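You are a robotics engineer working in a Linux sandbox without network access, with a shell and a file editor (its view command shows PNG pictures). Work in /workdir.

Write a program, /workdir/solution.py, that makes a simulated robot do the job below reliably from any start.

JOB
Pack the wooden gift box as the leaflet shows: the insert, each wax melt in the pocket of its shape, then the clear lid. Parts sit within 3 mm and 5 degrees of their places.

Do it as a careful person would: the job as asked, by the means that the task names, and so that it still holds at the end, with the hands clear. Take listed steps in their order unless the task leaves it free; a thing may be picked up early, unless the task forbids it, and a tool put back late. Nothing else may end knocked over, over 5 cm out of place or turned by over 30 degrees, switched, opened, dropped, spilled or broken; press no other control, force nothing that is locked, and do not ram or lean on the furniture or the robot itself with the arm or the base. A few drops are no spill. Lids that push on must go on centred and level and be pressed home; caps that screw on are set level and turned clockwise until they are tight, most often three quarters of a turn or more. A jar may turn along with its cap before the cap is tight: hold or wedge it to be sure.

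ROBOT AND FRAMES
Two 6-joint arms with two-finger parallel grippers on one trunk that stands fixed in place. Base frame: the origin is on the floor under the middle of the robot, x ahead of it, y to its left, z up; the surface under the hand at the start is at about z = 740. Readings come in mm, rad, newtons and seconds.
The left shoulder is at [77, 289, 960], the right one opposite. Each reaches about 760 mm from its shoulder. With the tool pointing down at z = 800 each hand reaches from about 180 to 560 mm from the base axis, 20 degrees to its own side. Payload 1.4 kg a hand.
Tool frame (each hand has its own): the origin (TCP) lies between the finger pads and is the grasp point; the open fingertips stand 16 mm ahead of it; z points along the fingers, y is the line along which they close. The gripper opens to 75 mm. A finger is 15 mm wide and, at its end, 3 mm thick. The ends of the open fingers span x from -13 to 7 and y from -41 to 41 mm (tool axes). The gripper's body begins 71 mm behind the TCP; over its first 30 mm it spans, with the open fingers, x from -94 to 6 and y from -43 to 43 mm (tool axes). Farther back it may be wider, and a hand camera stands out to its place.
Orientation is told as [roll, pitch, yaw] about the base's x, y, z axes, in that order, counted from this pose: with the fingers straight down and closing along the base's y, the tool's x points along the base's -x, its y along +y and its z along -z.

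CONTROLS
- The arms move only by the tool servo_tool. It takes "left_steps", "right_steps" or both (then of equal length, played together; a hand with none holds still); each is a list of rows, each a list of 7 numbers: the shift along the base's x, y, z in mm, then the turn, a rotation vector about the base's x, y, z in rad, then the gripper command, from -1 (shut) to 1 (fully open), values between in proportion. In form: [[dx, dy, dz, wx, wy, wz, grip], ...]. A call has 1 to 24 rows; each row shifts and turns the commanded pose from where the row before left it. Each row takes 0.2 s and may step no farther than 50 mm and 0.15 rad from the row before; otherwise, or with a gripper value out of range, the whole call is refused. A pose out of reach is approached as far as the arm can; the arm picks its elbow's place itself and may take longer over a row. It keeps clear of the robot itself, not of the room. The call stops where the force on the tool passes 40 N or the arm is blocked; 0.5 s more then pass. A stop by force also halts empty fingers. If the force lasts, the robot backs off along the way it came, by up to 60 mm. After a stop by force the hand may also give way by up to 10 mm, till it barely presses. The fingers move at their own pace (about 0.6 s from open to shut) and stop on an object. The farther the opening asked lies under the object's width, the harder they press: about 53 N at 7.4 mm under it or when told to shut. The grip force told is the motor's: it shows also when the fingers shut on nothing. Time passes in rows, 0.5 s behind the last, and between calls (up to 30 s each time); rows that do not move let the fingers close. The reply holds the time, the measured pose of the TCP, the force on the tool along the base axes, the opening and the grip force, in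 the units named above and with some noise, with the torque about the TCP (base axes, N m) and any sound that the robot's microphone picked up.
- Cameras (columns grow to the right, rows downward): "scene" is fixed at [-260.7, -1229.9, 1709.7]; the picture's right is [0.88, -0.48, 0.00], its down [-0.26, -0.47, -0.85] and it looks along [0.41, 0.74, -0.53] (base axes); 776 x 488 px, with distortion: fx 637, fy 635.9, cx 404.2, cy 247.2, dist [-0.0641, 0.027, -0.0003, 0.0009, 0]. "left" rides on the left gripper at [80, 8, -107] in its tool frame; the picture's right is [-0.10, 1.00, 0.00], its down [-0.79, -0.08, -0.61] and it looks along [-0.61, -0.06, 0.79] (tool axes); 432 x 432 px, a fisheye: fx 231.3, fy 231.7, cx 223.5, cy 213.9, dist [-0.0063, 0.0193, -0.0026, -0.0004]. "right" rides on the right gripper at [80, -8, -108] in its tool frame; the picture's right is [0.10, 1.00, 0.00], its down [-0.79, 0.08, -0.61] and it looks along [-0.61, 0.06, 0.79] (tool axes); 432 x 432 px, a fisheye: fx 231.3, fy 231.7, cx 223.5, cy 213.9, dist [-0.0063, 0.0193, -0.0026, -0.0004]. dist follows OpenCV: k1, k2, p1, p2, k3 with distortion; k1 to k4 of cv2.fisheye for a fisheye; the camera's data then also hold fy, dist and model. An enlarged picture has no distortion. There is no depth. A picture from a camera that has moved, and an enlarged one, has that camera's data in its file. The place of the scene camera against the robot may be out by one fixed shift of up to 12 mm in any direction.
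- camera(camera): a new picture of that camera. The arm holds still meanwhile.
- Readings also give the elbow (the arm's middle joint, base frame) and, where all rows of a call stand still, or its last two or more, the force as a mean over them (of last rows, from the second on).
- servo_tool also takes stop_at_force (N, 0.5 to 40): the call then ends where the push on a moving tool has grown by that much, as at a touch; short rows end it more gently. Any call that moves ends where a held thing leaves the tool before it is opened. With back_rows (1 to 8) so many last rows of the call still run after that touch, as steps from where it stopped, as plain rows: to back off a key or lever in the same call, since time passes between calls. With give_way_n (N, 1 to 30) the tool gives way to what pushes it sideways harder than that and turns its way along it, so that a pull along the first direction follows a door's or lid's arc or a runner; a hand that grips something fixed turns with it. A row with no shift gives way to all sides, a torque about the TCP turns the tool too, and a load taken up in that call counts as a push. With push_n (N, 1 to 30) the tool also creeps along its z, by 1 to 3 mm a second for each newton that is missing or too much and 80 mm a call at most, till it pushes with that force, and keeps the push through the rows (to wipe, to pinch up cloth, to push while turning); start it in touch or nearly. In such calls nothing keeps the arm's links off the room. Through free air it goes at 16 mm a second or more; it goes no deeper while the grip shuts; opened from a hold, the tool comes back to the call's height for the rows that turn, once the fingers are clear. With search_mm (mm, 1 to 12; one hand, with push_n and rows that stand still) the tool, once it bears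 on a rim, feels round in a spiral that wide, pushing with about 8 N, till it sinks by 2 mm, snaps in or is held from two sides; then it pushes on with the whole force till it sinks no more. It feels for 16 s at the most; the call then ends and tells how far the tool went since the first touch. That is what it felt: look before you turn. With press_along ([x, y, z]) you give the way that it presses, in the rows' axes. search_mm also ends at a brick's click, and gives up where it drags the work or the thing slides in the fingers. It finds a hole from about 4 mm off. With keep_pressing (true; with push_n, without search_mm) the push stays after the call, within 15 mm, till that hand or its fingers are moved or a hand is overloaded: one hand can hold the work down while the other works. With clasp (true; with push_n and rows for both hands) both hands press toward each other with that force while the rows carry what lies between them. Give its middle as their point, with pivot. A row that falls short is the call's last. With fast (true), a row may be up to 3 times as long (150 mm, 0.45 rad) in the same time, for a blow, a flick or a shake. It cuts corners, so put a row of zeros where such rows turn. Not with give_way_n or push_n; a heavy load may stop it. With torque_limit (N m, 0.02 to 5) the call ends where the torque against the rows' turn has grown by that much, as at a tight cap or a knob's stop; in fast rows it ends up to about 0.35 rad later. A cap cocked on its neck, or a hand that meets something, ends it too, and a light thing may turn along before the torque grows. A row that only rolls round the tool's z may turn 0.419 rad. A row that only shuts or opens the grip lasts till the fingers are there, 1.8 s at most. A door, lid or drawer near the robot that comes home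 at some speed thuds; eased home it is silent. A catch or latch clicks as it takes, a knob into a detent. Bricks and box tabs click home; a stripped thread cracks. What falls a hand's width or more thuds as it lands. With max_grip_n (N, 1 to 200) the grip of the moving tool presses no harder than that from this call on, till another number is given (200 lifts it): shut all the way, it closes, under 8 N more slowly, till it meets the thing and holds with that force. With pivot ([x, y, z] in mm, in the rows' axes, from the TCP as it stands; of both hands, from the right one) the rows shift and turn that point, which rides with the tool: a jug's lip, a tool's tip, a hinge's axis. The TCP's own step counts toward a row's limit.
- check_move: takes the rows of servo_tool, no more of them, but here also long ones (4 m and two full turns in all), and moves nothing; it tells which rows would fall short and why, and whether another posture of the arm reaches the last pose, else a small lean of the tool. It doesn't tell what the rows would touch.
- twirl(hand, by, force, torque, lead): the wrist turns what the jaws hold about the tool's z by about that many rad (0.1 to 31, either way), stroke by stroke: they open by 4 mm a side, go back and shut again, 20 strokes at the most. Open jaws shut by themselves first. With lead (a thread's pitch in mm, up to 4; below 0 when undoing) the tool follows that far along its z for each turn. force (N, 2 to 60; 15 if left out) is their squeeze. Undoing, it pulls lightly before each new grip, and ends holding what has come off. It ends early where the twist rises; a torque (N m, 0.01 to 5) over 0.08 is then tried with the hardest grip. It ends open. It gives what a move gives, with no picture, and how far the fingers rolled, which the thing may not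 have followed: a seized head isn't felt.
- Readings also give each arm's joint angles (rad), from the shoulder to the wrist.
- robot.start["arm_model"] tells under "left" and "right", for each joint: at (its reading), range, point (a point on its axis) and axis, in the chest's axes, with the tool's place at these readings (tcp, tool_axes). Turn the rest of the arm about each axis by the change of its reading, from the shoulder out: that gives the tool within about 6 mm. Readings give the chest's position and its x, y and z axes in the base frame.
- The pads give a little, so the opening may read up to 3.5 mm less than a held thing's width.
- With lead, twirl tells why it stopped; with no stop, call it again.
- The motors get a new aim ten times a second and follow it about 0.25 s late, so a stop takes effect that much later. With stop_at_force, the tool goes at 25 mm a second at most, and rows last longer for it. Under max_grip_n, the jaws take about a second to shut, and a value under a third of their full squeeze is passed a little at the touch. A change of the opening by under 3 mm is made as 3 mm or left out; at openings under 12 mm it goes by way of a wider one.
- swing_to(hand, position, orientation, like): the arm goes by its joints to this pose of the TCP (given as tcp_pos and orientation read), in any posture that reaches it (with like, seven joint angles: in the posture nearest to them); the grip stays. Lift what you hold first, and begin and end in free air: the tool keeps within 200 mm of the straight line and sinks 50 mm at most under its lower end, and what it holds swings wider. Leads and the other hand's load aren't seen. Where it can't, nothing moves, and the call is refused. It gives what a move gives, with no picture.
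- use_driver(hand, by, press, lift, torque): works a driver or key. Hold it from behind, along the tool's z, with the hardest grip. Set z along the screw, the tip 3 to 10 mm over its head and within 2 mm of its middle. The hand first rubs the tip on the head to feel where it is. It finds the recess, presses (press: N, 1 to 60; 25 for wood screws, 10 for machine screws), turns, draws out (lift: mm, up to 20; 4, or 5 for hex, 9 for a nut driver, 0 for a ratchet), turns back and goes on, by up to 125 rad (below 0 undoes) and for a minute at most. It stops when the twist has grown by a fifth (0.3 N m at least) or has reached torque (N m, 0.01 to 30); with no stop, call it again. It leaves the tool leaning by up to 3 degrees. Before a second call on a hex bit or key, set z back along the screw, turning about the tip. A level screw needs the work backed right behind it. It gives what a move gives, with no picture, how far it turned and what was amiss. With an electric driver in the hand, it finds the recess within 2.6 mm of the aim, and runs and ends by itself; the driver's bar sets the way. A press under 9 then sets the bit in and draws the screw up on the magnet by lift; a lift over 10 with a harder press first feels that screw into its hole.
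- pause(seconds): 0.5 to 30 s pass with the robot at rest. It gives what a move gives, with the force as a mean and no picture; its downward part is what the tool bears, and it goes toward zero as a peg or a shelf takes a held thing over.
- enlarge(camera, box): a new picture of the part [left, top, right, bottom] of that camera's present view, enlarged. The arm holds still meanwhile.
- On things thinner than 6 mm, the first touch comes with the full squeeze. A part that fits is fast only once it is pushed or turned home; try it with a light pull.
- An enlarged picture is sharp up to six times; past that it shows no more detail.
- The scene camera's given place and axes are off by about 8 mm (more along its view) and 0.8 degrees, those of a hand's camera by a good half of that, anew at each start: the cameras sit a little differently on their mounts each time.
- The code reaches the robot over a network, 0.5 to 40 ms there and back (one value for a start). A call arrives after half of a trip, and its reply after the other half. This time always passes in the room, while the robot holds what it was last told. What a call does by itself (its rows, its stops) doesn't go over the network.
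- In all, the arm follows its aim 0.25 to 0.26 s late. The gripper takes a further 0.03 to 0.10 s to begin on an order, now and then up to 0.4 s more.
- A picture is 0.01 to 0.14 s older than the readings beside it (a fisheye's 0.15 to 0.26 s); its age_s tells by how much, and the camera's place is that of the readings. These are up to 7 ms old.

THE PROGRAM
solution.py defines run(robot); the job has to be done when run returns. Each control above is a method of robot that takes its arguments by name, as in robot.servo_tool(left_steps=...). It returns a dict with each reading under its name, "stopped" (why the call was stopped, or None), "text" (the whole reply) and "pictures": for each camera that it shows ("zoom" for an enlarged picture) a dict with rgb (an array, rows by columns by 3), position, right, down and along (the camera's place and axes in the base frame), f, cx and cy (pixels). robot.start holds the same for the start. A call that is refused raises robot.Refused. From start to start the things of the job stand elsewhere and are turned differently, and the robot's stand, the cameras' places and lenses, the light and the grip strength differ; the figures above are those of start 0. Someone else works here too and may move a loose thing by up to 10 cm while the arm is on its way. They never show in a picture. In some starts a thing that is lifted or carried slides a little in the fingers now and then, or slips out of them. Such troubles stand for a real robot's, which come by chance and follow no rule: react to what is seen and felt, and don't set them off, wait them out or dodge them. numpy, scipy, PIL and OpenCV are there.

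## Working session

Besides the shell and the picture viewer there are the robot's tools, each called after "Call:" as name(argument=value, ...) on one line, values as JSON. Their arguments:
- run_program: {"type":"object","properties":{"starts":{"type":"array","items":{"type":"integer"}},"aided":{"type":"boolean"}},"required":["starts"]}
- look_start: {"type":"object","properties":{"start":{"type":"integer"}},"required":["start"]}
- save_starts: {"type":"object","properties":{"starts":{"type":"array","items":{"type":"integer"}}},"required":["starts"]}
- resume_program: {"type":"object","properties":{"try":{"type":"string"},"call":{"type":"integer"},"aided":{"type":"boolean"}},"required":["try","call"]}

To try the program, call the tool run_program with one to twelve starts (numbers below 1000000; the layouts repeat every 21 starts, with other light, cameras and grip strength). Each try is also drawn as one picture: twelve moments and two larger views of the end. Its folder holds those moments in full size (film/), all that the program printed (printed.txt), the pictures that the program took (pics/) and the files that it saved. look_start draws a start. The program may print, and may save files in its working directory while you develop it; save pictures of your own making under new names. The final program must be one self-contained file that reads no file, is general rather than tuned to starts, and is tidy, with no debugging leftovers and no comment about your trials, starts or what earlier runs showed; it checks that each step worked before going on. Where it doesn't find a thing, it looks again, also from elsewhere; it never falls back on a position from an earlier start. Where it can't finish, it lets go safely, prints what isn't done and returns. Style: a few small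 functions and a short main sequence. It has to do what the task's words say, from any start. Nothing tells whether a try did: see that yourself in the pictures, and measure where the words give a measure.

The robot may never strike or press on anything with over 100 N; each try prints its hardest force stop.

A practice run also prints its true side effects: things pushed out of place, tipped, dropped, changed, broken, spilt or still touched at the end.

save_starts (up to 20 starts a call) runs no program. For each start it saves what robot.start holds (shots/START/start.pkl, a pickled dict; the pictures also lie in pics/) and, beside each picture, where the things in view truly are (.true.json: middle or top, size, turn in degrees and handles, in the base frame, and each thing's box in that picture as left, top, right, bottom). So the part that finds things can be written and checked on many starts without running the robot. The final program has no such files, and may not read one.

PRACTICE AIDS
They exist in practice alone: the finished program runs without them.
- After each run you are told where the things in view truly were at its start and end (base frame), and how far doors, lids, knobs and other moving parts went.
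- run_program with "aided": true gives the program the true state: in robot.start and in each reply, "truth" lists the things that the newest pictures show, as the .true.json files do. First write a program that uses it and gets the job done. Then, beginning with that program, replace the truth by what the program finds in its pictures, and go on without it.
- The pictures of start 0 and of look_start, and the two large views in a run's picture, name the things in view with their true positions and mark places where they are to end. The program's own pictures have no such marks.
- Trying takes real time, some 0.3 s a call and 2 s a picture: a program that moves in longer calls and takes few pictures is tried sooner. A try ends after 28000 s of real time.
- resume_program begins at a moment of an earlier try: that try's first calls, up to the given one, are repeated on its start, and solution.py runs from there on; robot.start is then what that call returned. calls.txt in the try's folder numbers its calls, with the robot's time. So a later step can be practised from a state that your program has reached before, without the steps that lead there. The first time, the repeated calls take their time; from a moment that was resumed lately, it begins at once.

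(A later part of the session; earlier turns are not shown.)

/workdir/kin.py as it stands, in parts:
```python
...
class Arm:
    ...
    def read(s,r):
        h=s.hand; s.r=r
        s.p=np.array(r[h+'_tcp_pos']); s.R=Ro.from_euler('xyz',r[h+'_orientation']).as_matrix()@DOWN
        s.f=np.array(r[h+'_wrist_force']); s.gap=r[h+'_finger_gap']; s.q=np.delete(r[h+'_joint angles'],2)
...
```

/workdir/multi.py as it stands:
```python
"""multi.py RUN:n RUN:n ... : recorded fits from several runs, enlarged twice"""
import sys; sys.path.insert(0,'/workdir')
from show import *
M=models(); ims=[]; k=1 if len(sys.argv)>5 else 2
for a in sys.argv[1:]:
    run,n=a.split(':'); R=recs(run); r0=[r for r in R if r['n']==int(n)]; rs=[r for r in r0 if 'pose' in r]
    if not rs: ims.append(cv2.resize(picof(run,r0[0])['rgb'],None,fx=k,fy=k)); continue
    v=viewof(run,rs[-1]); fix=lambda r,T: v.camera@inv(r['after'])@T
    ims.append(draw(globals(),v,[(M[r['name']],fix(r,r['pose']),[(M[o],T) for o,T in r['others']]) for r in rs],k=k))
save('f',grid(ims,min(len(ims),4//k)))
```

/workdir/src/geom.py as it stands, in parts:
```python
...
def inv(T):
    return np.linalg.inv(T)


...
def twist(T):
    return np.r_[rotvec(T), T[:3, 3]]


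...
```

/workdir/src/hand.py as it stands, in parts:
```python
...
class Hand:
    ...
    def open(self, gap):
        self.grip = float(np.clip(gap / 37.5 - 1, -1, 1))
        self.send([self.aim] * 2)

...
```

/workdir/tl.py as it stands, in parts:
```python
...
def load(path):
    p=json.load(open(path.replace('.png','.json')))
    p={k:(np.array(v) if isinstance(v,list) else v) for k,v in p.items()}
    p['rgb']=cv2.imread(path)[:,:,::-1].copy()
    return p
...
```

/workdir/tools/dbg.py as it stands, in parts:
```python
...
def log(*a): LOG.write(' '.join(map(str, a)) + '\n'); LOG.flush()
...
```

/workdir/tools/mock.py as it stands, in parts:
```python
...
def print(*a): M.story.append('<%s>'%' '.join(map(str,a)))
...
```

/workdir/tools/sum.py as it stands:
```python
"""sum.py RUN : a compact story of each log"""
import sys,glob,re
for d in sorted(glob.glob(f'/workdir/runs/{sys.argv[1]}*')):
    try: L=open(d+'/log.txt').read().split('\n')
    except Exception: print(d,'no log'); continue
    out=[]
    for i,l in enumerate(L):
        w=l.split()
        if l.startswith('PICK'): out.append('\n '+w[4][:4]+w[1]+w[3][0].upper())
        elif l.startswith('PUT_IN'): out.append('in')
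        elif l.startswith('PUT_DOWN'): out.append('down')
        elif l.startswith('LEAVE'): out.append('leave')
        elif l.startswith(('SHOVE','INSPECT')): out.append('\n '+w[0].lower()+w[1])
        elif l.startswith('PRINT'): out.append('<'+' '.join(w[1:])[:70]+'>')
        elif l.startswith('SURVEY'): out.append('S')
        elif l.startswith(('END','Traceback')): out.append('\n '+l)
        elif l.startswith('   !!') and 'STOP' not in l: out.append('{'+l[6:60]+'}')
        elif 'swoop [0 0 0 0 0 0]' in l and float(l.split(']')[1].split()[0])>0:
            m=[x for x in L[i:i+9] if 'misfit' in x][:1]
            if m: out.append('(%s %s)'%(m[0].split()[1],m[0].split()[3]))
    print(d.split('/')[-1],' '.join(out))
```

Call:
run_program(starts=[5,10,12,13,14,15], aided=true)

```text
start 5: the program ran to its end; ended at 776 s after 489 calls; force stops 0; side effects: none; picture: runs/028_start5/film.png
truly, at the start (base frame, mm): cream box insert middle [576.0, -174.0, 754.0], turned 1.0 degrees; pink heart wax melt middle [518.0, -65.0, 751.0], turned 177.0 degrees; orange hexagon wax melt middle [469.0, 232.0, 751.0], turned -32.0 degrees; yellow star wax melt middle [486.0, 51.0, 751.0], turned 85.0 degrees; blue drop wax melt middle [524.0, 126.0, 751.0], turned -87.0 degrees; green square wax melt middle [431.0, -170.0, 751.0], turned 78.0 degrees; purple triangle wax melt middle [450.0, -18.0, 751.0], turned 21.0 degrees; clear ribboned lid middle [644.0, 262.0, 767.0], turned 16.0 degrees; mould funnel middle [523.0, 415.0, 754.0], turned -80.0 degrees; pink mould half middle [628.0, 420.0, 786.0], turned -70.0 degrees; yellow mould band middle [493.0, 515.0, 746.0], turned -99.0 degrees; wooden gift box middle [668.0, 25.0, 749.0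], turned -90.0 degrees
truly, at the end (base frame, mm): cream box insert middle [656.0, 29.0, 760.0], turned -88.0 degrees; pink heart wax melt middle [683.0, 92.0, 761.0], turned -88.0 degrees; orange hexagon wax melt middle [687.0, 30.0, 761.0], turned -28.0 degrees; yellow star wax melt middle [688.0, -31.0, 761.0], turned 57.0 degrees; blue drop wax melt middle [622.0, 90.0, 761.0], turned -88.0 degrees; green square wax melt middle [623.0, 27.0, 761.0], turned 92.0 degrees; purple triangle wax melt middle [623.0, -32.0, 761.0], turned 32.0 degrees; clear ribboned lid middle [658.0, 28.0, 773.0], turned -88.0 degrees; mould funnel middle [523.0, 415.0, 754.0], turned -80.0 degrees; yellow mould band middle [493.0, 515.0, 746.0], turned -99.0 degrees; red mould band middle [493.0, 615.0, 746.0], turned -85.0 degrees; pink mould half middle [628.0, 420.0, 786.0], turned -70.0 degrees; steel mould foot middle [608.0, 565.0, 757.0], turned -90.0 degrees; blue mould band middle [523.0, 715.0, 746.0], turned -78.0 degrees
the arm doesn't reach so far

start 10: the program ran to its end; ended at 1541 s after 987 calls; force stops 1, the hardest at 40 N; side effects: none; picture: runs/028_start10/film.png
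truly, at the start (base frame, mm): cream box insert middle [517.0, -240.0, 754.0], turned 7.0 degrees; pink heart wax melt middle [353.0, -196.0, 751.0], turned -100.0 degrees; orange hexagon wax melt middle [349.0, 251.0, 751.0], turned 29.0 degrees; yellow star wax melt middle [397.0, -81.0, 751.0], turned 119.0 degrees; blue drop wax melt middle [301.0, -305.0, 751.0], turned 23.0 degrees; green square wax melt middle [306.0, -34.0, 751.0], turned 83.0 degrees; purple triangle wax melt middle [310.0, 185.0, 751.0], turned 33.0 degrees; clear ribboned lid middle [504.0, 180.0, 767.0], turned 5.0 degrees; wooden gift box middle [518.0, -25.0, 749.0], turned -90.0 degrees; mould funnel middle [373.0, 365.0, 754.0], turned -80.0 degrees; pink mould half middle [478.0, 370.0, 786.0], turned -70.0 degrees; yellow mould band middle [343.0, 465.0, 746.0], turned -99.0 degrees
truly, at the end (base frame, mm): cream box insert middle [508.0, -6.0, 760.0], turned -89.0 degrees; pink heart wax melt middle [538.0, 57.0, 761.0], turned -90.0 degrees; orange hexagon wax melt middle [534.0, 17.0, 775.0], turned 33.0 degrees; yellow star wax melt middle [537.0, -69.0, 761.0], turned 127.0 degrees; blue drop wax melt middle [477.0, 55.0, 761.0], turned -90.0 degrees; green square wax melt middle [475.0, -7.0, 761.0], turned 1.0 degrees; purple triangle wax melt middle [480.0, -69.0, 761.0], turned -89.0 degrees; clear ribboned lid middle [375.0, -237.0, 767.0], turned 0.0 degrees; mould funnel middle [373.0, 365.0, 754.0], turned -80.0 degrees; yellow mould band middle [343.0, 465.0, 746.0], turned -99.0 degrees; pink mould half middle [478.0, 370.0, 786.0], turned -70.0 degrees; red mould band middle [343.0, 565.0, 746.0], turned -85.0 degrees; steel mould foot middle [458.0, 515.0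, 757.0], turned -90.0 degrees; blue mould band middle [373.0, 665.0, 746.0], turned -78.0 degrees; pink mould half middle [478.0, 655.0, 786.0], turned 75.0 degrees; pin stand middle [463.0, 750.0, 767.0], turned -90.0 degrees
the triangle isn't where it was
the insert isn't where it was
the arm doesn't reach so far
the lid isn't where it was
stopped in row 13 (left hand): the arm was blocked; the commanded pose is now the measured one
the lid or its place can't be found
the place of the lid has moved
stopped in row 4 (right hand): the force on the tool passed its limit at 40 N (the readings are from after the stop); the commanded pose is now the measured one
the lid doesn't go in
the lid doesn't go in
the lid doesn't go in
not done: lid

start 12: the program ran to its end; ended at 1270 s after 807 calls; force stops 0; side effects: none; picture: runs/028_start12/film.png
truly, at the start (base frame, mm): cream box insert middle [519.0, -292.0, 754.0], turned -14.0 degrees; pink heart wax melt middle [453.0, -93.0, 751.0], turned -149.0 degrees; orange hexagon wax melt middle [403.0, 73.0, 751.0], turned -72.0 degrees; yellow star wax melt middle [342.0, 6.0, 751.0], turned -165.0 degrees; blue drop wax melt middle [391.0, -60.0, 751.0], turned 82.0 degrees; green square wax melt middle [364.0, -313.0, 751.0], turned 80.0 degrees; purple triangle wax melt middle [354.0, 146.0, 751.0], turned 60.0 degrees; clear ribboned lid middle [552.0, 153.0, 767.0], turned -2.0 degrees; mould funnel middle [423.0, 315.0, 754.0], turned -80.0 degrees; wooden gift box middle [568.0, -75.0, 749.0], turned -90.0 degrees; pink mould half middle [528.0, 320.0, 786.0], turned -70.0 degrees; yellow mould band middle [393.0, 415.0, 746.0], turned -99.0 degrees
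truly, at the end (base frame, mm): cream box insert middle [481.0, -67.0, 760.0], turned -113.0 degrees; pink heart wax melt middle [514.0, -26.0, 770.0], turned -39.0 degrees; orange hexagon wax melt middle [511.0, -80.0, 761.0], turned -112.0 degrees; yellow star wax melt middle [486.0, -140.0, 761.0], turned 175.0 degrees; blue drop wax melt middle [478.0, 1.0, 761.0], turned -112.0 degrees; green square wax melt middle [452.0, -55.0, 761.0], turned 67.0 degrees; purple triangle wax melt middle [428.0, -108.0, 761.0], turned 8.0 degrees; clear ribboned lid middle [426.0, -299.0, 767.0], turned 1.0 degrees; yellow mould band middle [393.0, 415.0, 746.0], turned -99.0 degrees; mould funnel middle [423.0, 315.0, 754.0], turned -80.0 degrees; red mould band middle [393.0, 515.0, 746.0], turned -85.0 degrees; pink mould half middle [528.0, 320.0, 786.0], turned -70.0 degrees; steel mould foot middle [508.0, 465.0, 757.0], turned -90.0 degrees; blue mould band middle [423.0, 615.0, 746.0], turned -78.0 degrees; pink mould half middle [528.0, 605.0, 786.0], turned 75.0 degrees; pin stand middle [513.0, 700.0, 767.0], turned -90.0 degrees
stopped in row 6 (right hand): the held thing left the tool; the commanded pose is now the measured one
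the triangle isn't where it was
the insert isn't where it was
the lid didn't sink home
the arm doesn't reach so far
the place of the lid has moved
the lid didn't sink home
the lid didn't sink home
the lid didn't sink home
the lid doesn't go in
not done: lid
the lid isn't where it was

start 13: the program ran to its end; ended at 734 s after 457 calls; force stops 0; side effects: none; picture: runs/028_start13/film.png
truly, at the start (base frame, mm): cream box insert middle [493.0, -232.0, 754.0], turned -5.0 degrees; pink heart wax melt middle [427.0, -4.0, 751.0], turned 123.0 degrees; orange hexagon wax melt middle [385.0, 90.0, 751.0], turned 63.0 degrees; yellow star wax melt middle [347.0, -239.0, 751.0], turned 101.0 degrees; blue drop wax melt middle [393.0, 250.0, 751.0], turned 112.0 degrees; green square wax melt middle [335.0, -84.0, 751.0], turned -93.0 degrees; purple triangle wax melt middle [340.0, -26.0, 751.0], turned 139.0 degrees; clear ribboned lid middle [559.0, 211.0, 767.0], turned 94.0 degrees; wooden gift box middle [568.0, -25.0, 749.0], turned -90.0 degrees; mould funnel middle [423.0, 365.0, 754.0], turned -80.0 degrees; pink mould half middle [528.0, 370.0, 786.0], turned -70.0 degrees; yellow mould band middle [393.0, 465.0, 746.0], turned -99.0 degrees
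truly, at the end (base frame, mm): cream box insert middle [554.0, -20.0, 760.0], turned -92.0 degrees; pink heart wax melt middle [586.0, 40.0, 761.0], turned -93.0 degrees; orange hexagon wax melt middle [585.0, -22.0, 761.0], turned 27.0 degrees; yellow star wax melt middle [582.0, -84.0, 761.0], turned 122.0 degrees; blue drop wax melt middle [526.0, 43.0, 761.0], turned -92.0 degrees; green square wax melt middle [521.0, -20.0, 761.0], turned -91.0 degrees; purple triangle wax melt middle [517.0, -85.0, 761.0], turned 148.0 degrees; clear ribboned lid middle [554.0, -20.0, 773.0], turned -92.0 degrees; mould funnel middle [423.0, 365.0, 754.0], turned -80.0 degrees; yellow mould band middle [393.0, 465.0, 746.0], turned -99.0 degrees; red mould band middle [393.0, 565.0, 746.0], turned -85.0 degrees; pink mould half middle [528.0, 370.0, 786.0], turned -70.0 degrees; steel mould foot middle [508.0, 515.0, 757.0], turned -90.0 degrees; blue mould band middle [423.0, 665.0, 746.0], turned -78.0 degrees; pink mould half middle [528.0, 655.0, 786.0], turned 75.0 degrees

start 14: the program ran to its end; ended at 931 s after 603 calls; force stops 0; side effects: none; picture: runs/028_start14/film.png
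truly, at the start (base frame, mm): cream box insert middle [564.0, -147.0, 754.0], turned 6.0 degrees; pink heart wax melt middle [390.0, -188.0, 751.0], turned 29.0 degrees; orange hexagon wax melt middle [376.0, 206.0, 751.0], turned 93.0 degrees; yellow star wax melt middle [347.0, 131.0, 751.0], turned -105.0 degrees; blue drop wax melt middle [427.0, 92.0, 751.0], turned 6.0 degrees; green square wax melt middle [379.0, -95.0, 751.0], turned -88.0 degrees; purple triangle wax melt middle [450.0, -38.0, 751.0], turned 89.0 degrees; clear ribboned lid middle [553.0, 286.0, 767.0], turned -5.0 degrees; wooden gift box middle [568.0, 75.0, 749.0], turned -90.0 degrees; mould funnel middle [423.0, 465.0, 754.0], turned -80.0 degrees; pink mould half middle [528.0, 470.0, 786.0], turned -70.0 degrees; yellow mould band middle [393.0, 565.0, 746.0], turned -99.0 degrees
truly, at the end (base frame, mm): cream box insert middle [554.0, 78.0, 760.0], turned -89.0 degrees; pink heart wax melt middle [584.0, 140.0, 761.0], turned -90.0 degrees; orange hexagon wax melt middle [586.0, 79.0, 761.0], turned 90.0 degrees; yellow star wax melt middle [588.0, 17.0, 761.0], turned -90.0 degrees; blue drop wax melt middle [524.0, 140.0, 761.0], turned -91.0 degrees; green square wax melt middle [522.0, 78.0, 761.0], turned -1.0 degrees; purple triangle wax melt middle [521.0, 13.0, 761.0], turned 151.0 degrees; clear ribboned lid middle [554.0, 76.0, 773.0], turned -90.0 degrees; mould funnel middle [423.0, 465.0, 754.0], turned -80.0 degrees; yellow mould band middle [393.0, 565.0, 746.0], turned -99.0 degrees; pink mould half middle [528.0, 470.0, 786.0], turned -70.0 degrees; red mould band middle [393.0, 665.0, 746.0], turned -85.0 degrees; steel mould foot middle [508.0, 615.0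, 757.0], turned -90.0 degrees; blue mould band middle [423.0, 765.0, 746.0], turned -78.0 degrees
the box isn't where it was
the box isn't where it was
the arm doesn't reach so far
the insert isn't where it was

start 15: the program ran to its end; ended at 869 s after 576 calls; force stops 0; side effects: none; picture: runs/028_start15/film.png
truly, at the start (base frame, mm): cream box insert middle [567.0, -293.0, 754.0], turned 11.0 degrees; pink heart wax melt middle [404.0, 51.0, 751.0], turned 89.0 degrees; orange hexagon wax melt middle [471.0, -155.0, 751.0], turned 71.0 degrees; yellow star wax melt middle [415.0, -250.0, 751.0], turned -127.0 degrees; blue drop wax melt middle [411.0, -334.0, 751.0], turned 50.0 degrees; green square wax melt middle [422.0, -9.0, 751.0], turned 53.0 degrees; purple triangle wax melt middle [497.0, -19.0, 751.0], turned 1.0 degrees; clear ribboned lid middle [553.0, 132.0, 767.0], turned 4.0 degrees; yellow mould band middle [443.0, 415.0, 746.0], turned -99.0 degrees; mould funnel middle [473.0, 315.0, 754.0], turned -80.0 degrees; red mould band middle [443.0, 515.0, 746.0], turned -85.0 degrees; pink mould half middle [578.0, 320.0, 786.0], turned -70.0 degrees; steel mould foot middle [558.0, 465.0, 757.0], turned -90.0 degrees; blue mould band middle [473.0, 615.0, 746.0], turned -78.0 degrees; pink mould half middle [578.0, 605.0, 786.0], turned 75.0 degrees
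truly, at the end (base frame, mm): cream box insert middle [611.0, -75.0, 760.0], turned -91.0 degrees; pink heart wax melt middle [643.0, -14.0, 761.0], turned -91.0 degrees; orange hexagon wax melt middle [642.0, -76.0, 761.0], turned 88.0 degrees; yellow star wax melt middle [643.0, -138.0, 761.0], turned -92.0 degrees; blue drop wax melt middle [582.0, -12.0, 761.0], turned -90.0 degrees; green square wax melt middle [578.0, -74.0, 761.0], turned 0.0 degrees; purple triangle wax melt middle [575.0, -134.0, 761.0], turned 29.0 degrees; clear ribboned lid middle [613.0, -74.0, 773.0], turned -91.0 degrees; yellow mould band middle [443.0, 415.0, 746.0], turned -99.0 degrees; mould funnel middle [473.0, 315.0, 754.0], turned -80.0 degrees; red mould band middle [443.0, 515.0, 746.0], turned -85.0 degrees; steel mould foot middle [558.0, 465.0, 757.0], turned -90.0 degrees; pink mould half middle [578.0, 320.0, 786.0], turned -70.0 degrees; blue mould band middle [473.0, 615.0, 746.0], turned -78.0 degrees; pink mould half middle [578.0, 605.0, 786.0], turned 75.0 degrees
the hexagon has moved
the lid isn't where it was
```

```bash
cd /workdir && python3 tools/sum.py 028 | cut -c1-330; cat > tools/part.sh <<'EOF'
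#!/bin/sh
# part.sh RUN from to : compact log between two call numbers
awk -v a=$2 -v b=$3 '{ if (match($0,/#[0-9]+/)) n=substr($0,RSTART+1,RLENGTH-1)+0; if (n>=a && n<=b) print }' /workdir/runs/$1/log.txt | grep -v "${4:-XXX}" | sed 's/tilt /t/g; s/yaw /y/g; s/true /T/; s/\.0\([],  ]\)/\1/g; s/  */ /g' | cut -c1-140
EOF
chmod +x tools/part.sh
```

```text
028_start10 S S S S 
 inse#35R in (2.2 12.4) (3.0 11.6) (2.4 11.9) (3.4 3.0) leave 
 star#99R in (0.4 3.2) leave 
 hexa#130L in (0.7 0.1) leave 
 hear#171R in (0.1 6.0) leave 
 tria#222R <#228 the triangle isn't where it was> S 
 tria#237R in <#273 the insert isn't where it was> S in (1.1 0.8) leave 
 squa#304R in (1.4 2.2) leave 
 drop#339R in (0.8 3.1) leave 
 inspect#376 
 lid#387L in <#412 the arm doesn't reach so far> down <#426 the lid isn't where it was> S S S S S S <#460 stopped in row 13 (left hand): the arm was blocked; the commanded> S S S S S S S S S S S S S <#521 the lid or its place can't be found> S 
 lid#528R in <#567 the place of the lid has moved> in (5.1 13.2) (5.2 15.6) (8.8 19.2) {right hand out of reach, approached as far as the arm } <#610 stopped in row 4 (right hand): the force on the tool passed its l> down 
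 lid#622R in (0.5 12.2) (0.9 12.3) (2.0 12.6) (1.7 12.7) (1.3 12.2) (2.0 12.0) (2.8 13.4) <#722 the lid doesn't go in> S in (3.3 12.7) (0.8 14.1) (2.5 12.4) (1.9 12.0) (2.0 12.1) (3.5 12.4) (1.2 12.8) <#810 the lid doesn't go in> S down 
 lid#834R in (2.1 12.6) (1.9 12.2) (3.4 12.8) (2.2 12.4) (3.7 12.7) (5.4 11.9) (3.0 11.7) <#960 the lid doesn't go in> <#962 not done: lid> S down 
 END calls 987 sim 1541 cpu 224
028_start12 S S S S 
 inse#27R in <#46 stopped in row 6 (right hand): the held thing left the tool; the c> S 
 inse#53R in (1.8 0.4) leave 
 star#82R in (1.2 7.6) leave 
 hexa#114R in (0.7 -0.2) leave 
 hear#149R in (1.1 2.7) leave 
 tria#190R <#198 the triangle isn't where it was> S 
 tria#206R in (0.9 4.7) leave 
 squa#241R in (1.1 1.4) leave 
 drop#277R down 
 drop#313R in (0.3 1.8) leave 
 shove#355 
 inspect#364 
 shove#374 
 lid#384L in <#411 the insert isn't where it was> {left hand out of reach, approached as far as the arm c} S in (2.2 12.2) (2.7 13.5) (2.2 12.6) (2.5 11.3) (3.8 12.0) (6.1 12.8) (1.5 11.6) leave <#521 the lid didn't sink home> down <#529 the arm doesn't reach so far> down 
 lid#540R in <#570 the place of the lid has moved> in (0.8 11.6) leave <#590 the lid didn't sink home> down 
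 lid#601R in (1.7 12.2) (0.8 12.2) (1.5 11.9) leave <#662 the lid didn't sink home> in (0.7 12.1) (0.2 11.7) leave <#692 the lid didn't sink home> down 
 lid#703R in (2.2 11.9) (1.3 12.6) (2.8 11.0) (1.9 12.4) (2.0 12.3) (4.4 12.4) (2.6 12.1) <#782 the lid doesn't go in> <#784 not done: lid> S down <#804 the lid isn't where it was> 
 END calls 807 sim 1270 cpu 178
028_start13 S S S 
 inse#26R in (4.5 13.4) (4.7 14.9) (7.8 12.6) (2.3 4.1) leave 
 star#96R in (0.4 5.9) leave 
 hexa#131R in (0.6 -0.4) leave 
 hear#169L in (0.6 0.0) leave 
 tria#208R in (0.1 1.0) leave 
 squa#245R in (1.2 1.0) leave 
 drop#278L down 
 drop#304L in (0.8 0.4) leave 
 shove#344 
 inspect#357 
 lid#367L down 
 lid#404R in (1.6 3.9) leave 
 END calls 457 sim 734 cpu 77
028_start14 S S 
 inse#22R down 
 inse#53R in <#86 the box isn't where it was> S in <#108 the box isn't where it was> S down 
 inse#132R in <#161 the arm doesn't reach so far> down <#174 the insert isn't where it was> S 
 inse#180L in (2.3 2.9) leave 
 star#223L in (0.7 5.2) leave 
 hexa#263L in (0.5 4.1) leave 
 hear#304R down 
 hear#334L down 
 hear#370L in (1.5 -0.6) leave 
 tria#419L in (0.3 5.8) leave 
 squa#458L down 
 squa#482L in (1.0 1.4) leave 
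 drop#517L in (1.2 3.2) leave 
 shove#548 
 inspect#559 
 lid#569L in (1.8 5.0) leave 
 END calls 603 sim 931 cpu 94
028_start15 S S S S 
 inse#33R down 
 inse#71R in (3.6 12.8) (3.0 1.4) leave 
 star#119R in (0.6 0.4) leave 
 hexa#156R <#160 the hexagon has moved> 
 hexa#161R down 
 hexa#188R in (1.1 -0.1) leave 
 hear#222L down 
 hear#260R in (0.3 6.1) leave 
 tria#302R in (1.3 1.4) leave 
 squa#333R in (0.9 3.1) leave 
 drop#363R down 
 drop#402R in (0.3 2.7) leave 
 shove#444 
 inspect#455 
 lid#465L <#475 the lid isn't where it was> S S S S S S 
 lid#507L in (1.6 5.2) leave 
 shove#552 
 END calls 576 sim 869 cpu 102
028_start5 S S S S S 
 shove#34 
 inse#46R down 
 inse#76R in <#101 the arm doesn't reach so far> down 
 inse#109R in (1.8 10.4) (3.1 4.8) leave 
 star#147R in (0.6 0.8) leave 
 hexa#186L in (0.7 0.0) leave 
 hear#232L in (0.5 4.8) leave 
 tria#271R in (0.5 0.7) leave 
 squa#303L in (0.4 0.7) leave 
 drop#354L in (2.3 8.0) (0.5 2.1) leave 
 shove#404 
 inspect#413 
 shove#423 
 lid#433L in (1.0 2.1) leave 
 shove#470 
 END calls 489 sim 776 cpu 80
```

```bash
cd /workdir && tools/part.sh 028_start10 376 470 "FAIL 0.[0-4].*(4)" | head -70; echo; tools/part.sh 028_start10 520 612 "swoop" | head -50
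```

```text
INSPECT #376 t566
 #379 insert ok 0.84(9) f230 [509.8 -24.1 745.9] y-90.8 t0.1 T[511, -26] z746 y-91 t0
 #380 insert ok 0.81(7) f330 [509.9 -23. 746.4] y-91 t0.2 T[511, -26] z746 y-91 t0
 #381 box ok 0.89(2) f230 [510.4 -22.8 740.5] y-91.1 t0.5 T[512, -25] z740 y-91 t0
 #382 star ok 0.85(7) f1317 [540.4 -85.7 750.1] y52.7 t0.5 T[540, -89] z750 y125 t0
 #383 hexagon ok 0.74(7) f1416 [541.7 -22.8 750.1] y29.5 t0.3 T[543, -26] z750 y30 t0
 #384 heart ok 0.95(2) f1429 [542.7 38.2 749.8] y-90.9 t0.3 T[543, 35] z750 y-91 t0
 #385 triangle ok 0.96(2) f1075 [476.5 -84.8 750.4] y-90.7 t0.5 T[482, -88] z750 y-91 t0
 #386 square ok 0.98(2) f1094 [477.7 -22.8 750.1] y-1.3 t0.2 T[479, -26] z750 y-1 t0
 #387 drop ok 0.99(2) f1059 [479.1 39.6 749.9] y-91.6 t0.3 T[482, 36] z750 y-91 t0
 plan left width 18 lean 39 head 4>-91 
PICK #387 t571 left lid 
 #394 lid ok 0.71(9) f230 [504. 178.2 740.4] y3.8 t0.2 T[504, 180] z740 y5 t0
 settle x2 [0. 0.9 0.4] 0.2deg F [ 1.5 -0.2 -1.8]
 #397 lid ok 0.79(7) f230 [504. 179.7 739.8] y4.7 t0.2 T[504, 180] z740 y5 t0
 settle x5 [-1.2 -0.1 -0.7] 0.3deg F [-2.2 0.4 0.2]
 #403 lid ok 0.80(7) f230 [503.8 178.4 740.3] y4.1 t0.1 T[504, 180] z740 y5 t0
 shut gap 17.6 37.2
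 #406 lid ok 0.81(7) f230 [495.8 181.5 753.6] y4.2 t1.9 T[498, 183] z752 y5 t2
 plan left width 18 lean 37 head 5>-91 
PUT_IN #406 t610 left lid 
 #411 lid ok 0.84(7) f230 [515.9 -22. 807.9] y-90.8 t1.3 T[499, -10] z793 y-90 t1
 #412 insert ok 0.74(9) f230 [515.3 -32.4 746.2] y-91.7 t0.2 T[511, -26] z746 y-91 t0
 misfit 11 58.8 65.2 [-10.1 -0.7 62. ] [ 1.3 -0.8 0.6]
PRINT #412 the arm doesn't reach so far
RECOVER #412 t623
 plan left width 18 lean 40 head -91>30 via [372.8 138.9 740. ] y30 t0.0
PUT_DOWN #413 t627 left lid 
 settle x2 [ 8. -0.6 12.9] 2.2deg F [-4. 1.9 15.5]
PRINT #426 the lid isn't where it was
RECOVER #426 t650
SURVEY #433 lost ['lid'] left [ 0. 18.2 -15.5 -111.2 -5.2 -0.2]
SURVEY #438 lost ['lid'] left [ 0. 18.2 -15.5 -111.2 -5.2 -0.2]
 #441 lid FAIL 0.49(9) f422 [388. 140. 740.] y30 t0 T[388, 143] z740 y31 t7
SURVEY #443 lost ['lid'] left [ 0. 18.2 -15.5 -111.2 -5.2 -0.2]
SURVEY #449 lost ['lid'] right [ 0. 34.1 -34.9 81.2 11.7 41.1]
SURVEY #452 lost ['lid'] right [ 0. 34.1 -34.9 81.2 11.7 41.1]
SURVEY #459 lost ['lid'] left [ 0. 18.2 -15.5 -111.2 -5.2 -0.2]
 !!STOP stopped in row 13 (left hand): the arm was blocked; the commanded pose is now the measured one
PRINT #460 stopped in row 13 (left hand): the arm was blocked; the commanded pose is now the measured one
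RECOVER #460 t704
SURVEY #466 lost ['lid'] left [ 0. 18.2 -15.5 -111.2 -5.2 -0.2]
 #469 lid FAIL 0.46(9) f230 [392. 144. 740.] y30 t0 T[388, 143] z740 y31 t7

 #520 lid FAIL 0.36(4) f349 [392. 156. 740.] y30 t0 T[388, 143] z740 y31 t7
 #521 lid FAIL 0.21(4) f319 [324. 112. 740.] y35 t0 T[388, 143] z740 y31 t7
SURVEY #521 lost ['lid'] right [ 0. 34.1 -34.9 81.2 11.7 41.1]
PRINT #521 the lid or its place can't be found
RECOVER #521 t795
 #528 lid ok 0.79(9) f292 [388.2 137.7 751.3] y29.6 t7.5 T[388, 143] z740 y31 t7
SURVEY #528 lost [] left [ 0. 18.2 -15.5 -111.2 -5.2 -0.2]
 plan right width 18 lean 27 head 30>88 
PICK #528 t812 right lid 
 #536 lid ok 0.78(9) f230 [382.8 141.7 750.1] y30.6 t7.3 T[388, 143] z740 y31 t7
 settle x2 [0. 0.3 0.2] 0.3deg F [-0.7 -2.7 1.7]
 #539 lid ok 0.80(7) f230 [384. 144.2 752.1] y30.4 t7.1 T[388, 143] z740 y31 t7
 settle x3 [ 0.1 0.8 -0.5] 0.3deg F [-5. -9.8 -0.2]
 #543 lid ok 0.88(2) f230 [382.8 142.5 750.3] y30.3 t7.1 T[388, 143] z740 y31 t7
 settle x5 [-0.5 -1.4 -0.7] 0.5deg F [-2.2 -4.2 -0.9]
 #549 lid ok 0.80(7) f230 [383.5 142.9 750.4] y30.4 t7 T[388, 143] z740 y31 t7
 settle x1 [-0.4 -0.6 -0.5] 0.5deg F [ 2.1 5.4 -3.1]
 #551 lid ok 0.80(7) f230 [384.4 144.3 751.9] y30.4 t7 T[388, 143] z740 y31 t7
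 settle x5 [1.7 1.6 1.4] 0.5deg F [2.2 3.4 0.5]
 shut gap 17.6 36.0
 #559 lid ok 0.78(7) f230 [381.3 134. 761.7] y30.4 t8.5 T[384, 134] z745 y31 t8
 plan right width 18 lean 26 head 31>88 
PUT_IN #559 t865 right lid 
 #565 lid ok 0.87(7) f230 [513.3 -35.3 794. ] y88.4 t1.7 T[514, -37] z794 y89 t1
 #565 insert FAIL 0.41(9) f230 [515.3 -32.4 746.2] y-91.7 t0.2 T[507, -6] z746 y-89 t0
 #566 insert FAIL 0.50(9) f230 [515.3 -32.4 746.2] y-91.7 t0.2 T[507, -6] z746 y-89 t0
 #567 insert ok 0.75(9) f230 [504.1 -3.2 745.9] y-89.8 t0.1 T[507, -6] z746 y-89 t0
 misfit 36.1 45.4 51.5 [-32. -7.3 48.5] [ 1.5 0.6 -1.9]
PRINT #567 the place of the lid has moved
RECOVER #567 t878
 plan right width 18 lean 26 head 89>90 
PUT_IN #568 t884 right lid 
 #570 lid ok 0.84(7) f230 [499.7 -4.8 788.3] y90.4 t2.2 T[504, -5] z787 y91 t2
 #570 insert ok 0.72(9) f230 [503.1 -3.7 745.6] y-89.9 t0.1 T[507, -6] z746 y-89 t0
 misfit 4.2 38.4 47.9 [-0.9 3.9 43.1] [0.8 2. 0.1]
 settle x3 [ 2.5 2. -1. ] 0.3deg F [ 7.9 4.6 -2.6]
 #574 lid ok 0.83(7) f230 [506.4 -1.5 769.6] y90.1 t0.3 T[509, -5] z767 y91 t1
 #574 insert ok 0.67(7) f230 [503.7 -1.6 746.4] y-89.7 t0.2 T[507, -6] z746 y-89 t0
 misfit 2.5 21.9 24.4 [ 0.3 -2.3 23.2] [-0.4 -0.4 0.1]
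 #576 lid ok 0.79(7) f230 [507.1 -0.3 763.4] y90.5 t0.2 T[512, -4] z763 y91 t1
 #576 insert ok 0.64(7) f230 [501.9 -1.9 745.8] y-89.7 t0.2 T[507, -6] z746 y-89 t0
 misfit 5.7 16.7 19 [ 1.9 -4.7 17.9] [-0.3 -0.4 0.3]
 #578 lid ok 0.85(7) f230 [506. -0.3 764.2] y90.3 t0.2 T[509, -5] z764 y90 t0
 #578 insert ok 0.71(7) f230 [503.8 -0.9 746.3] y-89 t0.1 T[507, -6] z746 y-89 t0
 misfit 2.8 17.5 18.4 [ 0.5 -1.6 17.9] [ 0.1 -0.2 -0.5]
 #581 lid ok 0.83(7) f230 [508. 0.8 764.7] y90.7 t0.2 T[511, -4] z765 y91 t0
 #581 insert ok 0.64(7) f230 [503.7 -0.5 745.8] y-89.5 t0.1 T[507, -6] z746 y-89 t0
 misfit 4.4 19.1 19.3 [ 1.3 -3.7 19.2] [ 0. -0. 0.2]
 #583 lid ok 0.78(7) f230 [507.7 0.9 756.4] y90.8 t1 T[512, -3] z758 y91 t0
 #583 insert ok 0.64(7) f230 [502.9 -0.7 745.1] y-89.6 t0.1 T[507, -6] z746 y-89 t0
```

```bash
cd /workdir && tools/part.sh 028_start12 355 440 swoop | head -70
```

```text
SHOVE #355 t541 
 #358 insert ok 0.73(9) f230 [568.4 -71.7 745.1] y-89.1 t0.2 T[567, -74] z746 y-90 t0
 settle x2 [0.3 0.7 0. ] 0.2deg F [10.5 5. -1.5]
 #364 insert ok 0.82(9) f230 [554.2 -72.1 744.3] y-89.7 t0.3 T[552, -74] z746 y-90 t0
INSPECT #364 t557
 #366 insert ok 0.83(9) f230 [553.8 -73.4 745.1] y-89.3 t0.2 T[552, -74] z746 y-90 t0
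 #367 insert ok 0.76(7) f337 [554.5 -72.5 745.2] y-89.3 t0.2 T[552, -74] z746 y-90 t0
 #368 box ok 0.93(2) f279 [555.6 -72.3 739.4] y-89.3 t0.4 T[553, -73] z740 y-90 t0
 #369 star ok 0.82(7) f1350 [ 587.8 -133.8 749.5] y54.3 t0.6 T[585, -137] z750 y-162 t0
 #370 hexagon ok 0.75(7) f1432 [586.3 -72.6 749.2] y31.5 t0.7 T[584, -74] z750 y-89 t0
 #371 heart ok 0.88(2) f1421 [586.2 -11.1 749.3] y-89.3 t0.6 T[584, -13] z750 y-90 t0
 #372 triangle ok 0.90(2) f1091 [ 523.5 -134.6 748.5] y31 t0.9 T[518, -132] z750 y30 t0
 #373 square ok 0.93(2) f1105 [523.1 -73.2 748.2] y90.1 t0.3 T[520, -74] z750 y89 t0
 #374 drop ok 0.92(2) f1049 [522.3 -11.3 748.7] y-88.5 t0.5 T[523, -12] z750 y-90 t0
SHOVE #374 t560 
 #377 insert ok 0.79(9) f230 [552.8 -72. 745.7] y-89.3 t0.2 T[552, -74] z746 y-90 t0
 settle x3 [ 0.4 -1.3 0.1] 0.1deg F [ 1.4 -0.3 2.6]
 #384 insert ok 0.83(9) f230 [545.3 -72. 745.1] y-89.6 t0.2 T[544, -73] z746 y-91 t0
 plan left width 18 lean 48 head -4>-90 
PICK #384 t580 left lid 
 #392 lid ok 0.82(9) f230 [553.5 151.4 740.1] y-3.2 t0.1 T[552, 153] z740 y-2 t0
 settle x2 [ 1. -1.1 -0.4] 0.1deg F [ 3.8 -1.9 -1.9]
 #395 lid ok 0.79(7) f230 [551.8 152.1 739.4] y-3.2 t0.1 T[552, 153] z740 y-2 t0
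 settle x3 [ 0.7 -0.3 -0.5] 0.2deg F [ 3.9 -1.7 -1.9]
 #399 lid ok 0.67(7) f230 [551.9 151.3 739.9] y-3.2 t0.2 T[552, 153] z740 y-2 t0
 shut gap 17.7 38.0
 #402 lid ok 0.71(7) f230 [540.5 156.6 749.2] y-3.2 t2.1 T[542, 158] z745 y-2 t3
 plan left width 18 lean 46 head -3>-89 
PUT_IN #402 t615 left lid 
 #407 lid FAIL 0.69(7) f230 [541.7 -66.7 781. ] y-89.4 t2.5 T[542, -66] z770 y-88 t4
 #408 lid ok 0.68(9) f230 [541.7 -67. 780.9] y-89.4 t2.4 T[542, -66] z770 y-88 t4
 #408 insert FAIL 0.57(9) f230 [545.3 -72. 745.1] y-89.6 t0.2 T[542, -79] z746 y-91 t0
 #409 insert FAIL 0.58(9) f230 [545.3 -72. 745.1] y-89.6 t0.2 T[542, -79] z746 y-91 t0
 #410 insert FAIL 0.56(9) f230 [545.3 -72. 745.1] y-89.6 t0.2 T[542, -79] z746 y-91 t0
 #411 insert FAIL 0.57(9) f230 [545.3 -72. 745.1] y-89.6 t0.2 T[542, -79] z746 y-91 t0
PRINT #411 the insert isn't where it was
RECOVER #411 t627
 !! left hand out of reach, approached as far as the arm can: row 5 (row 5: the arm can't take that pose from this posture; short by 22 mm a
 #423 insert ok 0.78(9) f282 [512.1 -58. 745.3] y-96.7 t0.2 T[513, -59] z746 y-98 t0
SURVEY #423 lost [] right [ 0. -6.7 0.3 -44.6 5.6 -50.9]
 plan left width 18 lean 1 head -15>-97 
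PUT_IN #423 t659 left lid 
 #431 lid FAIL 0.43(7) f230 [511.6 -54.9 785.9] y-96.5 t1.5 T[511, -55] z781 y-96 t1
 #432 lid ok 0.74(9) f230 [511.8 -58.5 785.7] y-96.8 t2.4 T[511, -55] z781 y-96 t1
 #432 insert ok 0.63(9) f230 [516.1 -60.1 746. ] y-98.9 t0.1 T[513, -59] z746 y-98 t0
 misfit 12.3 33.2 41.5 [-3. -5.5 37.3] [-0.9 -1.6 2.7]
 settle x3 [ 1.4 0.1 -2.2] 0.4deg F [ 6.7 -3.7 -1.7]
 #436 lid ok 0.75(7) f230 [519. -59.9 769. ] y-98.9 t0.4 T[517, -59] z767 y-98 t1
 #436 insert ok 0.77(7) f230 [514.6 -59.8 746.4] y-98.9 t0.1 T[513, -59] z746 y-98 t0
 misfit 3.4 21.8 22.9 [-0.4 3.2 22.4] [ 0.4 -0. -0.1]
 #438 lid ok 0.73(7) f230 [520.9 -61.3 769.7] y-99 t0.8 T[520, -61] z770 y-98 t1
 #438 insert ok 0.76(7) f230 [513. -59.3 745. ] y-98.9 t0 T[513, -59] z746 y-98 t0
 misfit 6.9 23.7 27.4 [ 1.3 6.6 25.5] [ 0.9 -0.4 -0.1]
```

```bash
cd /workdir && python3 multi.py 028_start10:406 028_start10:411 028_start10:412 028_start12:402 028_start12:408 028_start10:426; tools/part.sh 028_start10 411 426 | head -30; python3 - <<'EOF'
import pickle,numpy as np
exec(''.join(open(f'/workdir/src/{n}.py').read() for n in 'geom fit parts things spot arm hand'.split()))
np.set_printoptions(precision=2,suppress=True,linewidth=200)
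for run,ns in (('028_start10',(403,406,411,412,420)),('028_start12',(399,402,407))):
  R=pickle.load(open(f'/workdir/runs/{run}/rec.pkl','rb'))
  for r in R:
    if r['n'] in ns and 'motors' in r: print(r['n'],r['name'],r['motors'],r['offsets'],r['hand'][:3,3],twist(inv(r['hand'])@r['pose']))
EOF
```

```text
 #411 lid ok 0.84(7) f230 [515.9 -22. 807.9] y-90.8 t1.3 T[499, -10] z793 y-90 t1
 #411 insert FAIL 0.15(4) f230 [509.9 -23. 746.4] y-91 t0.2 T[511, -26] z746 y-91 t0
 #412 insert ok 0.74(9) f230 [515.3 -32.4 746.2] y-91.7 t0.2 T[511, -26] z746 y-91 t0
 misfit 11 58.8 65.2 [-10.1 -0.7 62. ] [ 1.3 -0.8 0.6]
PRINT #412 the arm doesn't reach so far
RECOVER #412 t623
 plan left width 18 lean 40 head -91>30 via [372.8 138.9 740. ] y30 t0.0
PUT_DOWN #413 t627 left lid 
 #419 lid FAIL 0.28(4) f230 [370.2 138. 770.6] y29.8 t0.7 T[378, 145] z742 y31 t15
 settle x2 [ 8. -0.6 12.9] 2.2deg F [-4. 1.9 15.5]
 #424 lid FAIL 0.28(4) f230 [383. 138.7 753.2] y30.2 t2.2 T[388, 143] z740 y31 t7
 #425 lid FAIL 0.29(4) f230 [383. 138.7 753.2] y30.2 t2.2 T[388, 143] z740 y31 t7
 #426 lid FAIL 0.29(4) f230 [383. 138.7 753.2] y30.2 t2.2 T[388, 143] z740 y31 t7
PRINT #426 the lid isn't where it was
RECOVER #426 t650
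403 lid [-0.31  0.64  1.88  0.1   0.24 -0.31] [ 0.    0.02 -0.01 -0.11 -0.   -0.  ] [496.59 178.98 796.79] [ 0.01 -2.47 -0.01 29.65 -1.4  48.59]
406 lid [-0.31  0.59  1.86  0.18  0.24 -0.31] [ 0.    0.02 -0.02 -0.11 -0.   -0.  ] [491.54 180.55 810.91] [ 0.01 -2.46 -0.   31.36 -0.1  48.2 ]
411 lid [-0.47  1.13  0.62  1.13 -0.6   1.01] [ 0.    0.02 -0.02 -0.11 -0.   -0.  ] [514.82 -15.47 865.14] [ 0.01 -2.46 -0.   31.34 -0.21 48.34]
411 insert [-0.47  1.13  0.62  1.13 -0.6   1.01] [ 0.    0.02 -0.02 -0.11 -0.   -0.  ] [514.82 -15.47 865.14] [ 0.   -2.46 -0.04 69.44 -7.57 96.43]
412 insert [-0.47  1.13  0.62  1.13 -0.6   1.01] [ 0.    0.02 -0.02 -0.11 -0.   -0.  ] [514.82 -15.47 865.14] [  0.02  -2.45  -0.04  62.39  -2.04 102.59]
399 lid [-0.35  0.66  1.93 -0.28  0.24 -0.2 ] [ 0.    0.01 -0.    0.   -0.01 -0.01] [545.13 152.09 795.55] [ 0.   -2.31 -0.   36.89 -0.39 42.23]
402 lid [-0.35  0.62  1.93 -0.18  0.24 -0.2 ] [ 0.    0.01 -0.    0.   -0.01 -0.01] [535.34 155.89 804.67] [ 0.   -2.31 -0.   35.99  0.18 42.48]
407 lid [-0.52  1.26  0.5   0.91 -0.67  0.87] [ 0.    0.01 -0.    0.   -0.01 -0.01] [543.12 -61.36 836.38] [ 0.   -2.31 -0.   35.99  0.18 42.48]
```

View /workdir/v/f.png

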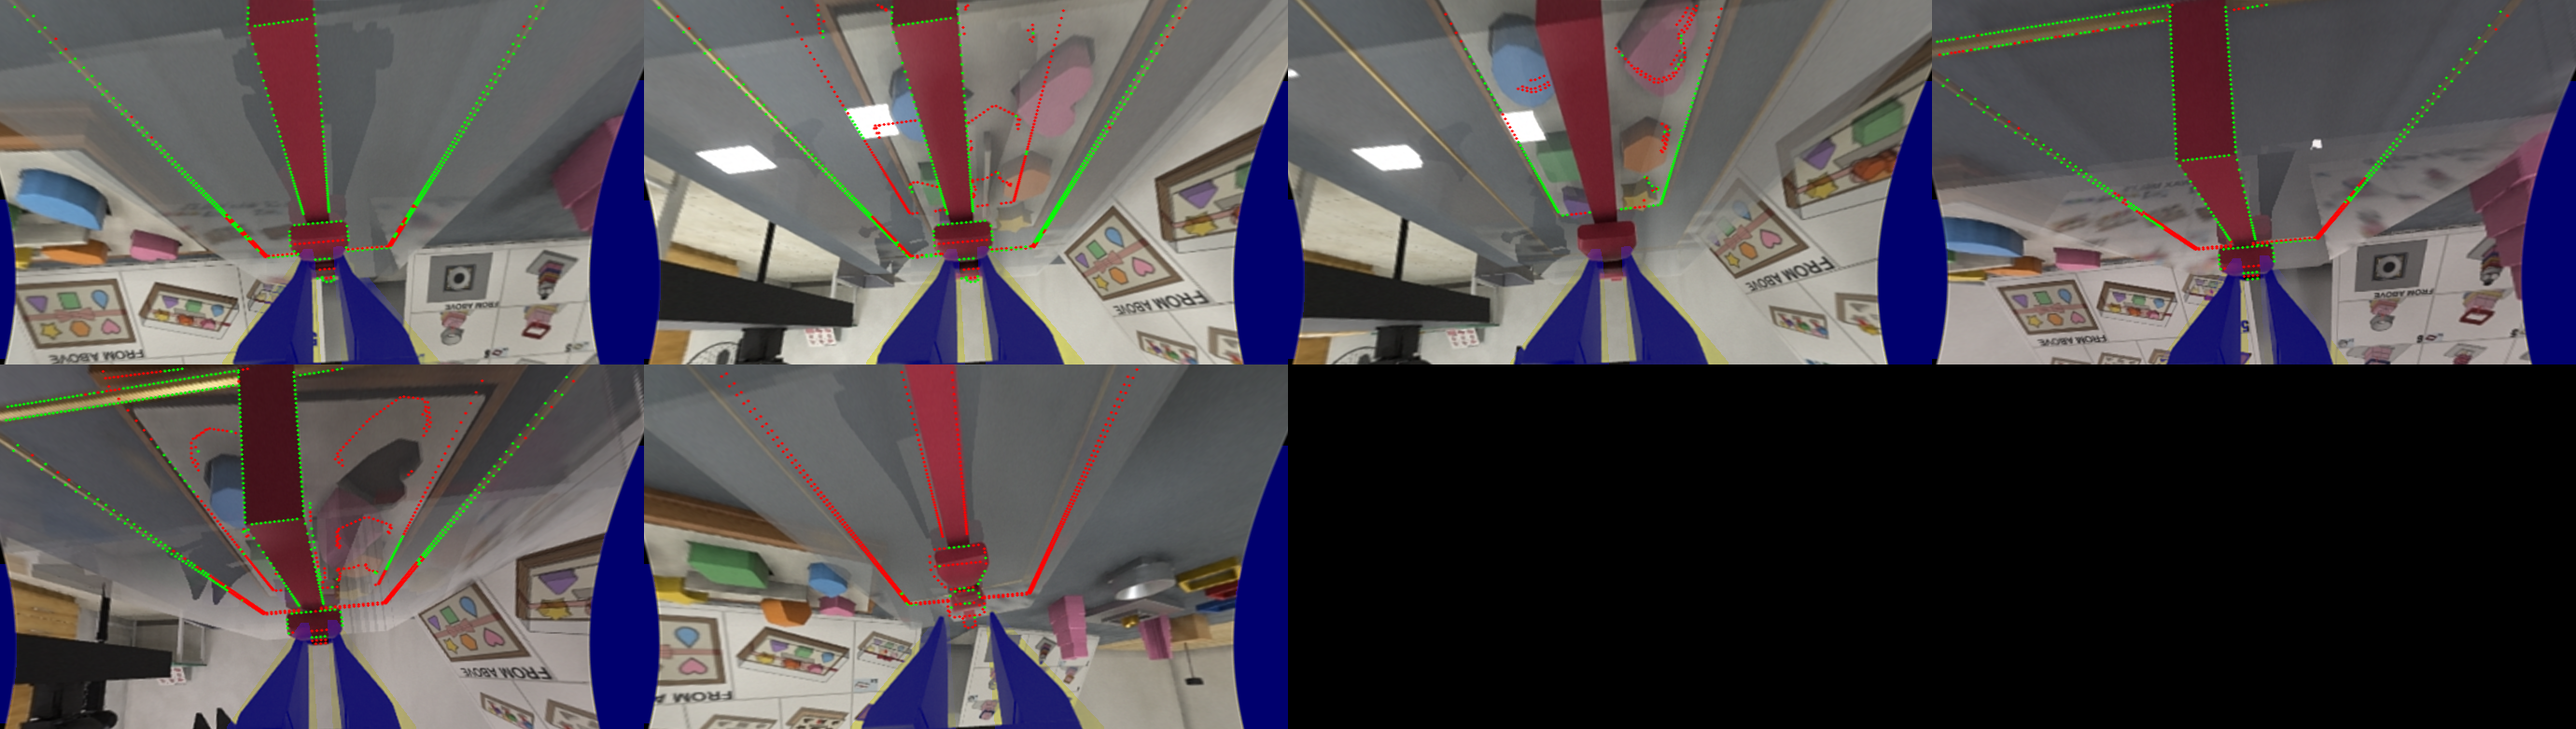

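```bash
cd /workdir && sed -n 403,421p runs/028_start10/calls.txt | tr '\n' ';'; echo; sed -n 400,412p runs/028_start12/calls.txt | tr '\n' ';'; ls runs/028_start10 runs/028_start10/pics | head -20; ls runs/028_start10/pics | wc -l
```

```text
403 605.3 s camera;404 608.2 s servo_tool;405 610.1 s servo_tool;406 610.1 s camera;407 613.0 s servo_tool;408 617.1 s servo_tool;409 621.3 s servo_tool;410 622.6 s servo_tool;411 622.6 s camera;412 624.1 s camera;413 626.8 s servo_tool;414 629.0 s servo_tool;415 633.1 s servo_tool;416 637.3 s servo_tool;417 639.8 s servo_tool;418 641.9 s servo_tool;419 642.0 s camera;420 644.9 s servo_tool;421 646.6 s servo_tool;
400 612.7 s servo_tool;401 614.6 s servo_tool;402 614.7 s camera;403 617.6 s servo_tool;404 621.7 s servo_tool;405 625.2 s servo_tool;406 627.0 s servo_tool;407 627.0 s camera;408 627.5 s camera;409 629.7 s camera;410 631.0 s camera;411 632.4 s camera;412 635.2 s servo_tool;runs/028_start10:
calls.txt
film
film.png
log.txt
pics
printed.txt
rec.pkl
solution.py

runs/028_start10/pics:
000_left.json
000_left.png
000_right.json
000_right.png
000_scene.json
000_scene.png
001_zoom.json
001_zoom.png
002_zoom.json
710
```

```bash
cd /workdir && python3 - <<'EOF'
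import pickle,numpy as np,glob,json,cv2
R=pickle.load(open('/workdir/runs/028_start10/rec.pkl','rb'))
for r in R:
    if r['n'] in (406,411,412,419) and r['name']=='zoom': print(r['n'],[(t['name'][:12],t['centre'],t['tilt']) for t in r['truth'] if 'lid' in t['name'] or 'insert' in t['name'] or 'hexa' in t['name']])
L=open('/workdir/runs/028_start10/calls.txt').read().split('\n'); k=0
fs=sorted(f for f in glob.glob('/workdir/runs/028_start10/pics/*.json') if 'true' not in f)[3:]
for l in L:
    w=l.split()
    if w and w[-1] in('camera','enlarge'):
        if int(w[0]) in (406,411,412): d=json.load(open(fs[k])); print(w,fs[k][-16:],d.get('position'),d.get('age_s'))
        k+=1
EOF
```

```text
406 [('cream box in', [511.0, -26.0, 760.0], 0), ('orange hexag', [543.0, -26.0, 761.0], 0), ('clear ribbon', [498.0, 183.0, 783.0], 2)]
411 [('cream box in', [511.0, -26.0, 760.0], 0), ('orange hexag', [543.0, -26.0, 761.0], 0), ('clear ribbon', [499.0, -10.0, 822.0], 1)]
412 [('cream box in', [511.0, -26.0, 760.0], 0), ('orange hexag', [543.0, -26.0, 761.0], 0), ('clear ribbon', [510.0, -16.0, 836.0], 2)]
419 [('cream box in', [504.0, -3.0, 760.0], 0), ('orange hexag', [527.0, 18.0, 775.0], 90), ('clear ribbon', [378.0, 145.0, 797.0], 15)]
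['406', '610.1', 's', 'camera'] cs/414_zoom.json [349.8, 85.7, 862.2] 0.178
['411', '622.6', 's', 'camera'] cs/416_zoom.json [354.4, 90.7, 861.2] 0.174
['412', '624.1', 's', 'camera'] cs/418_zoom.json [350.7, 87.8, 845.3] 0.197
```

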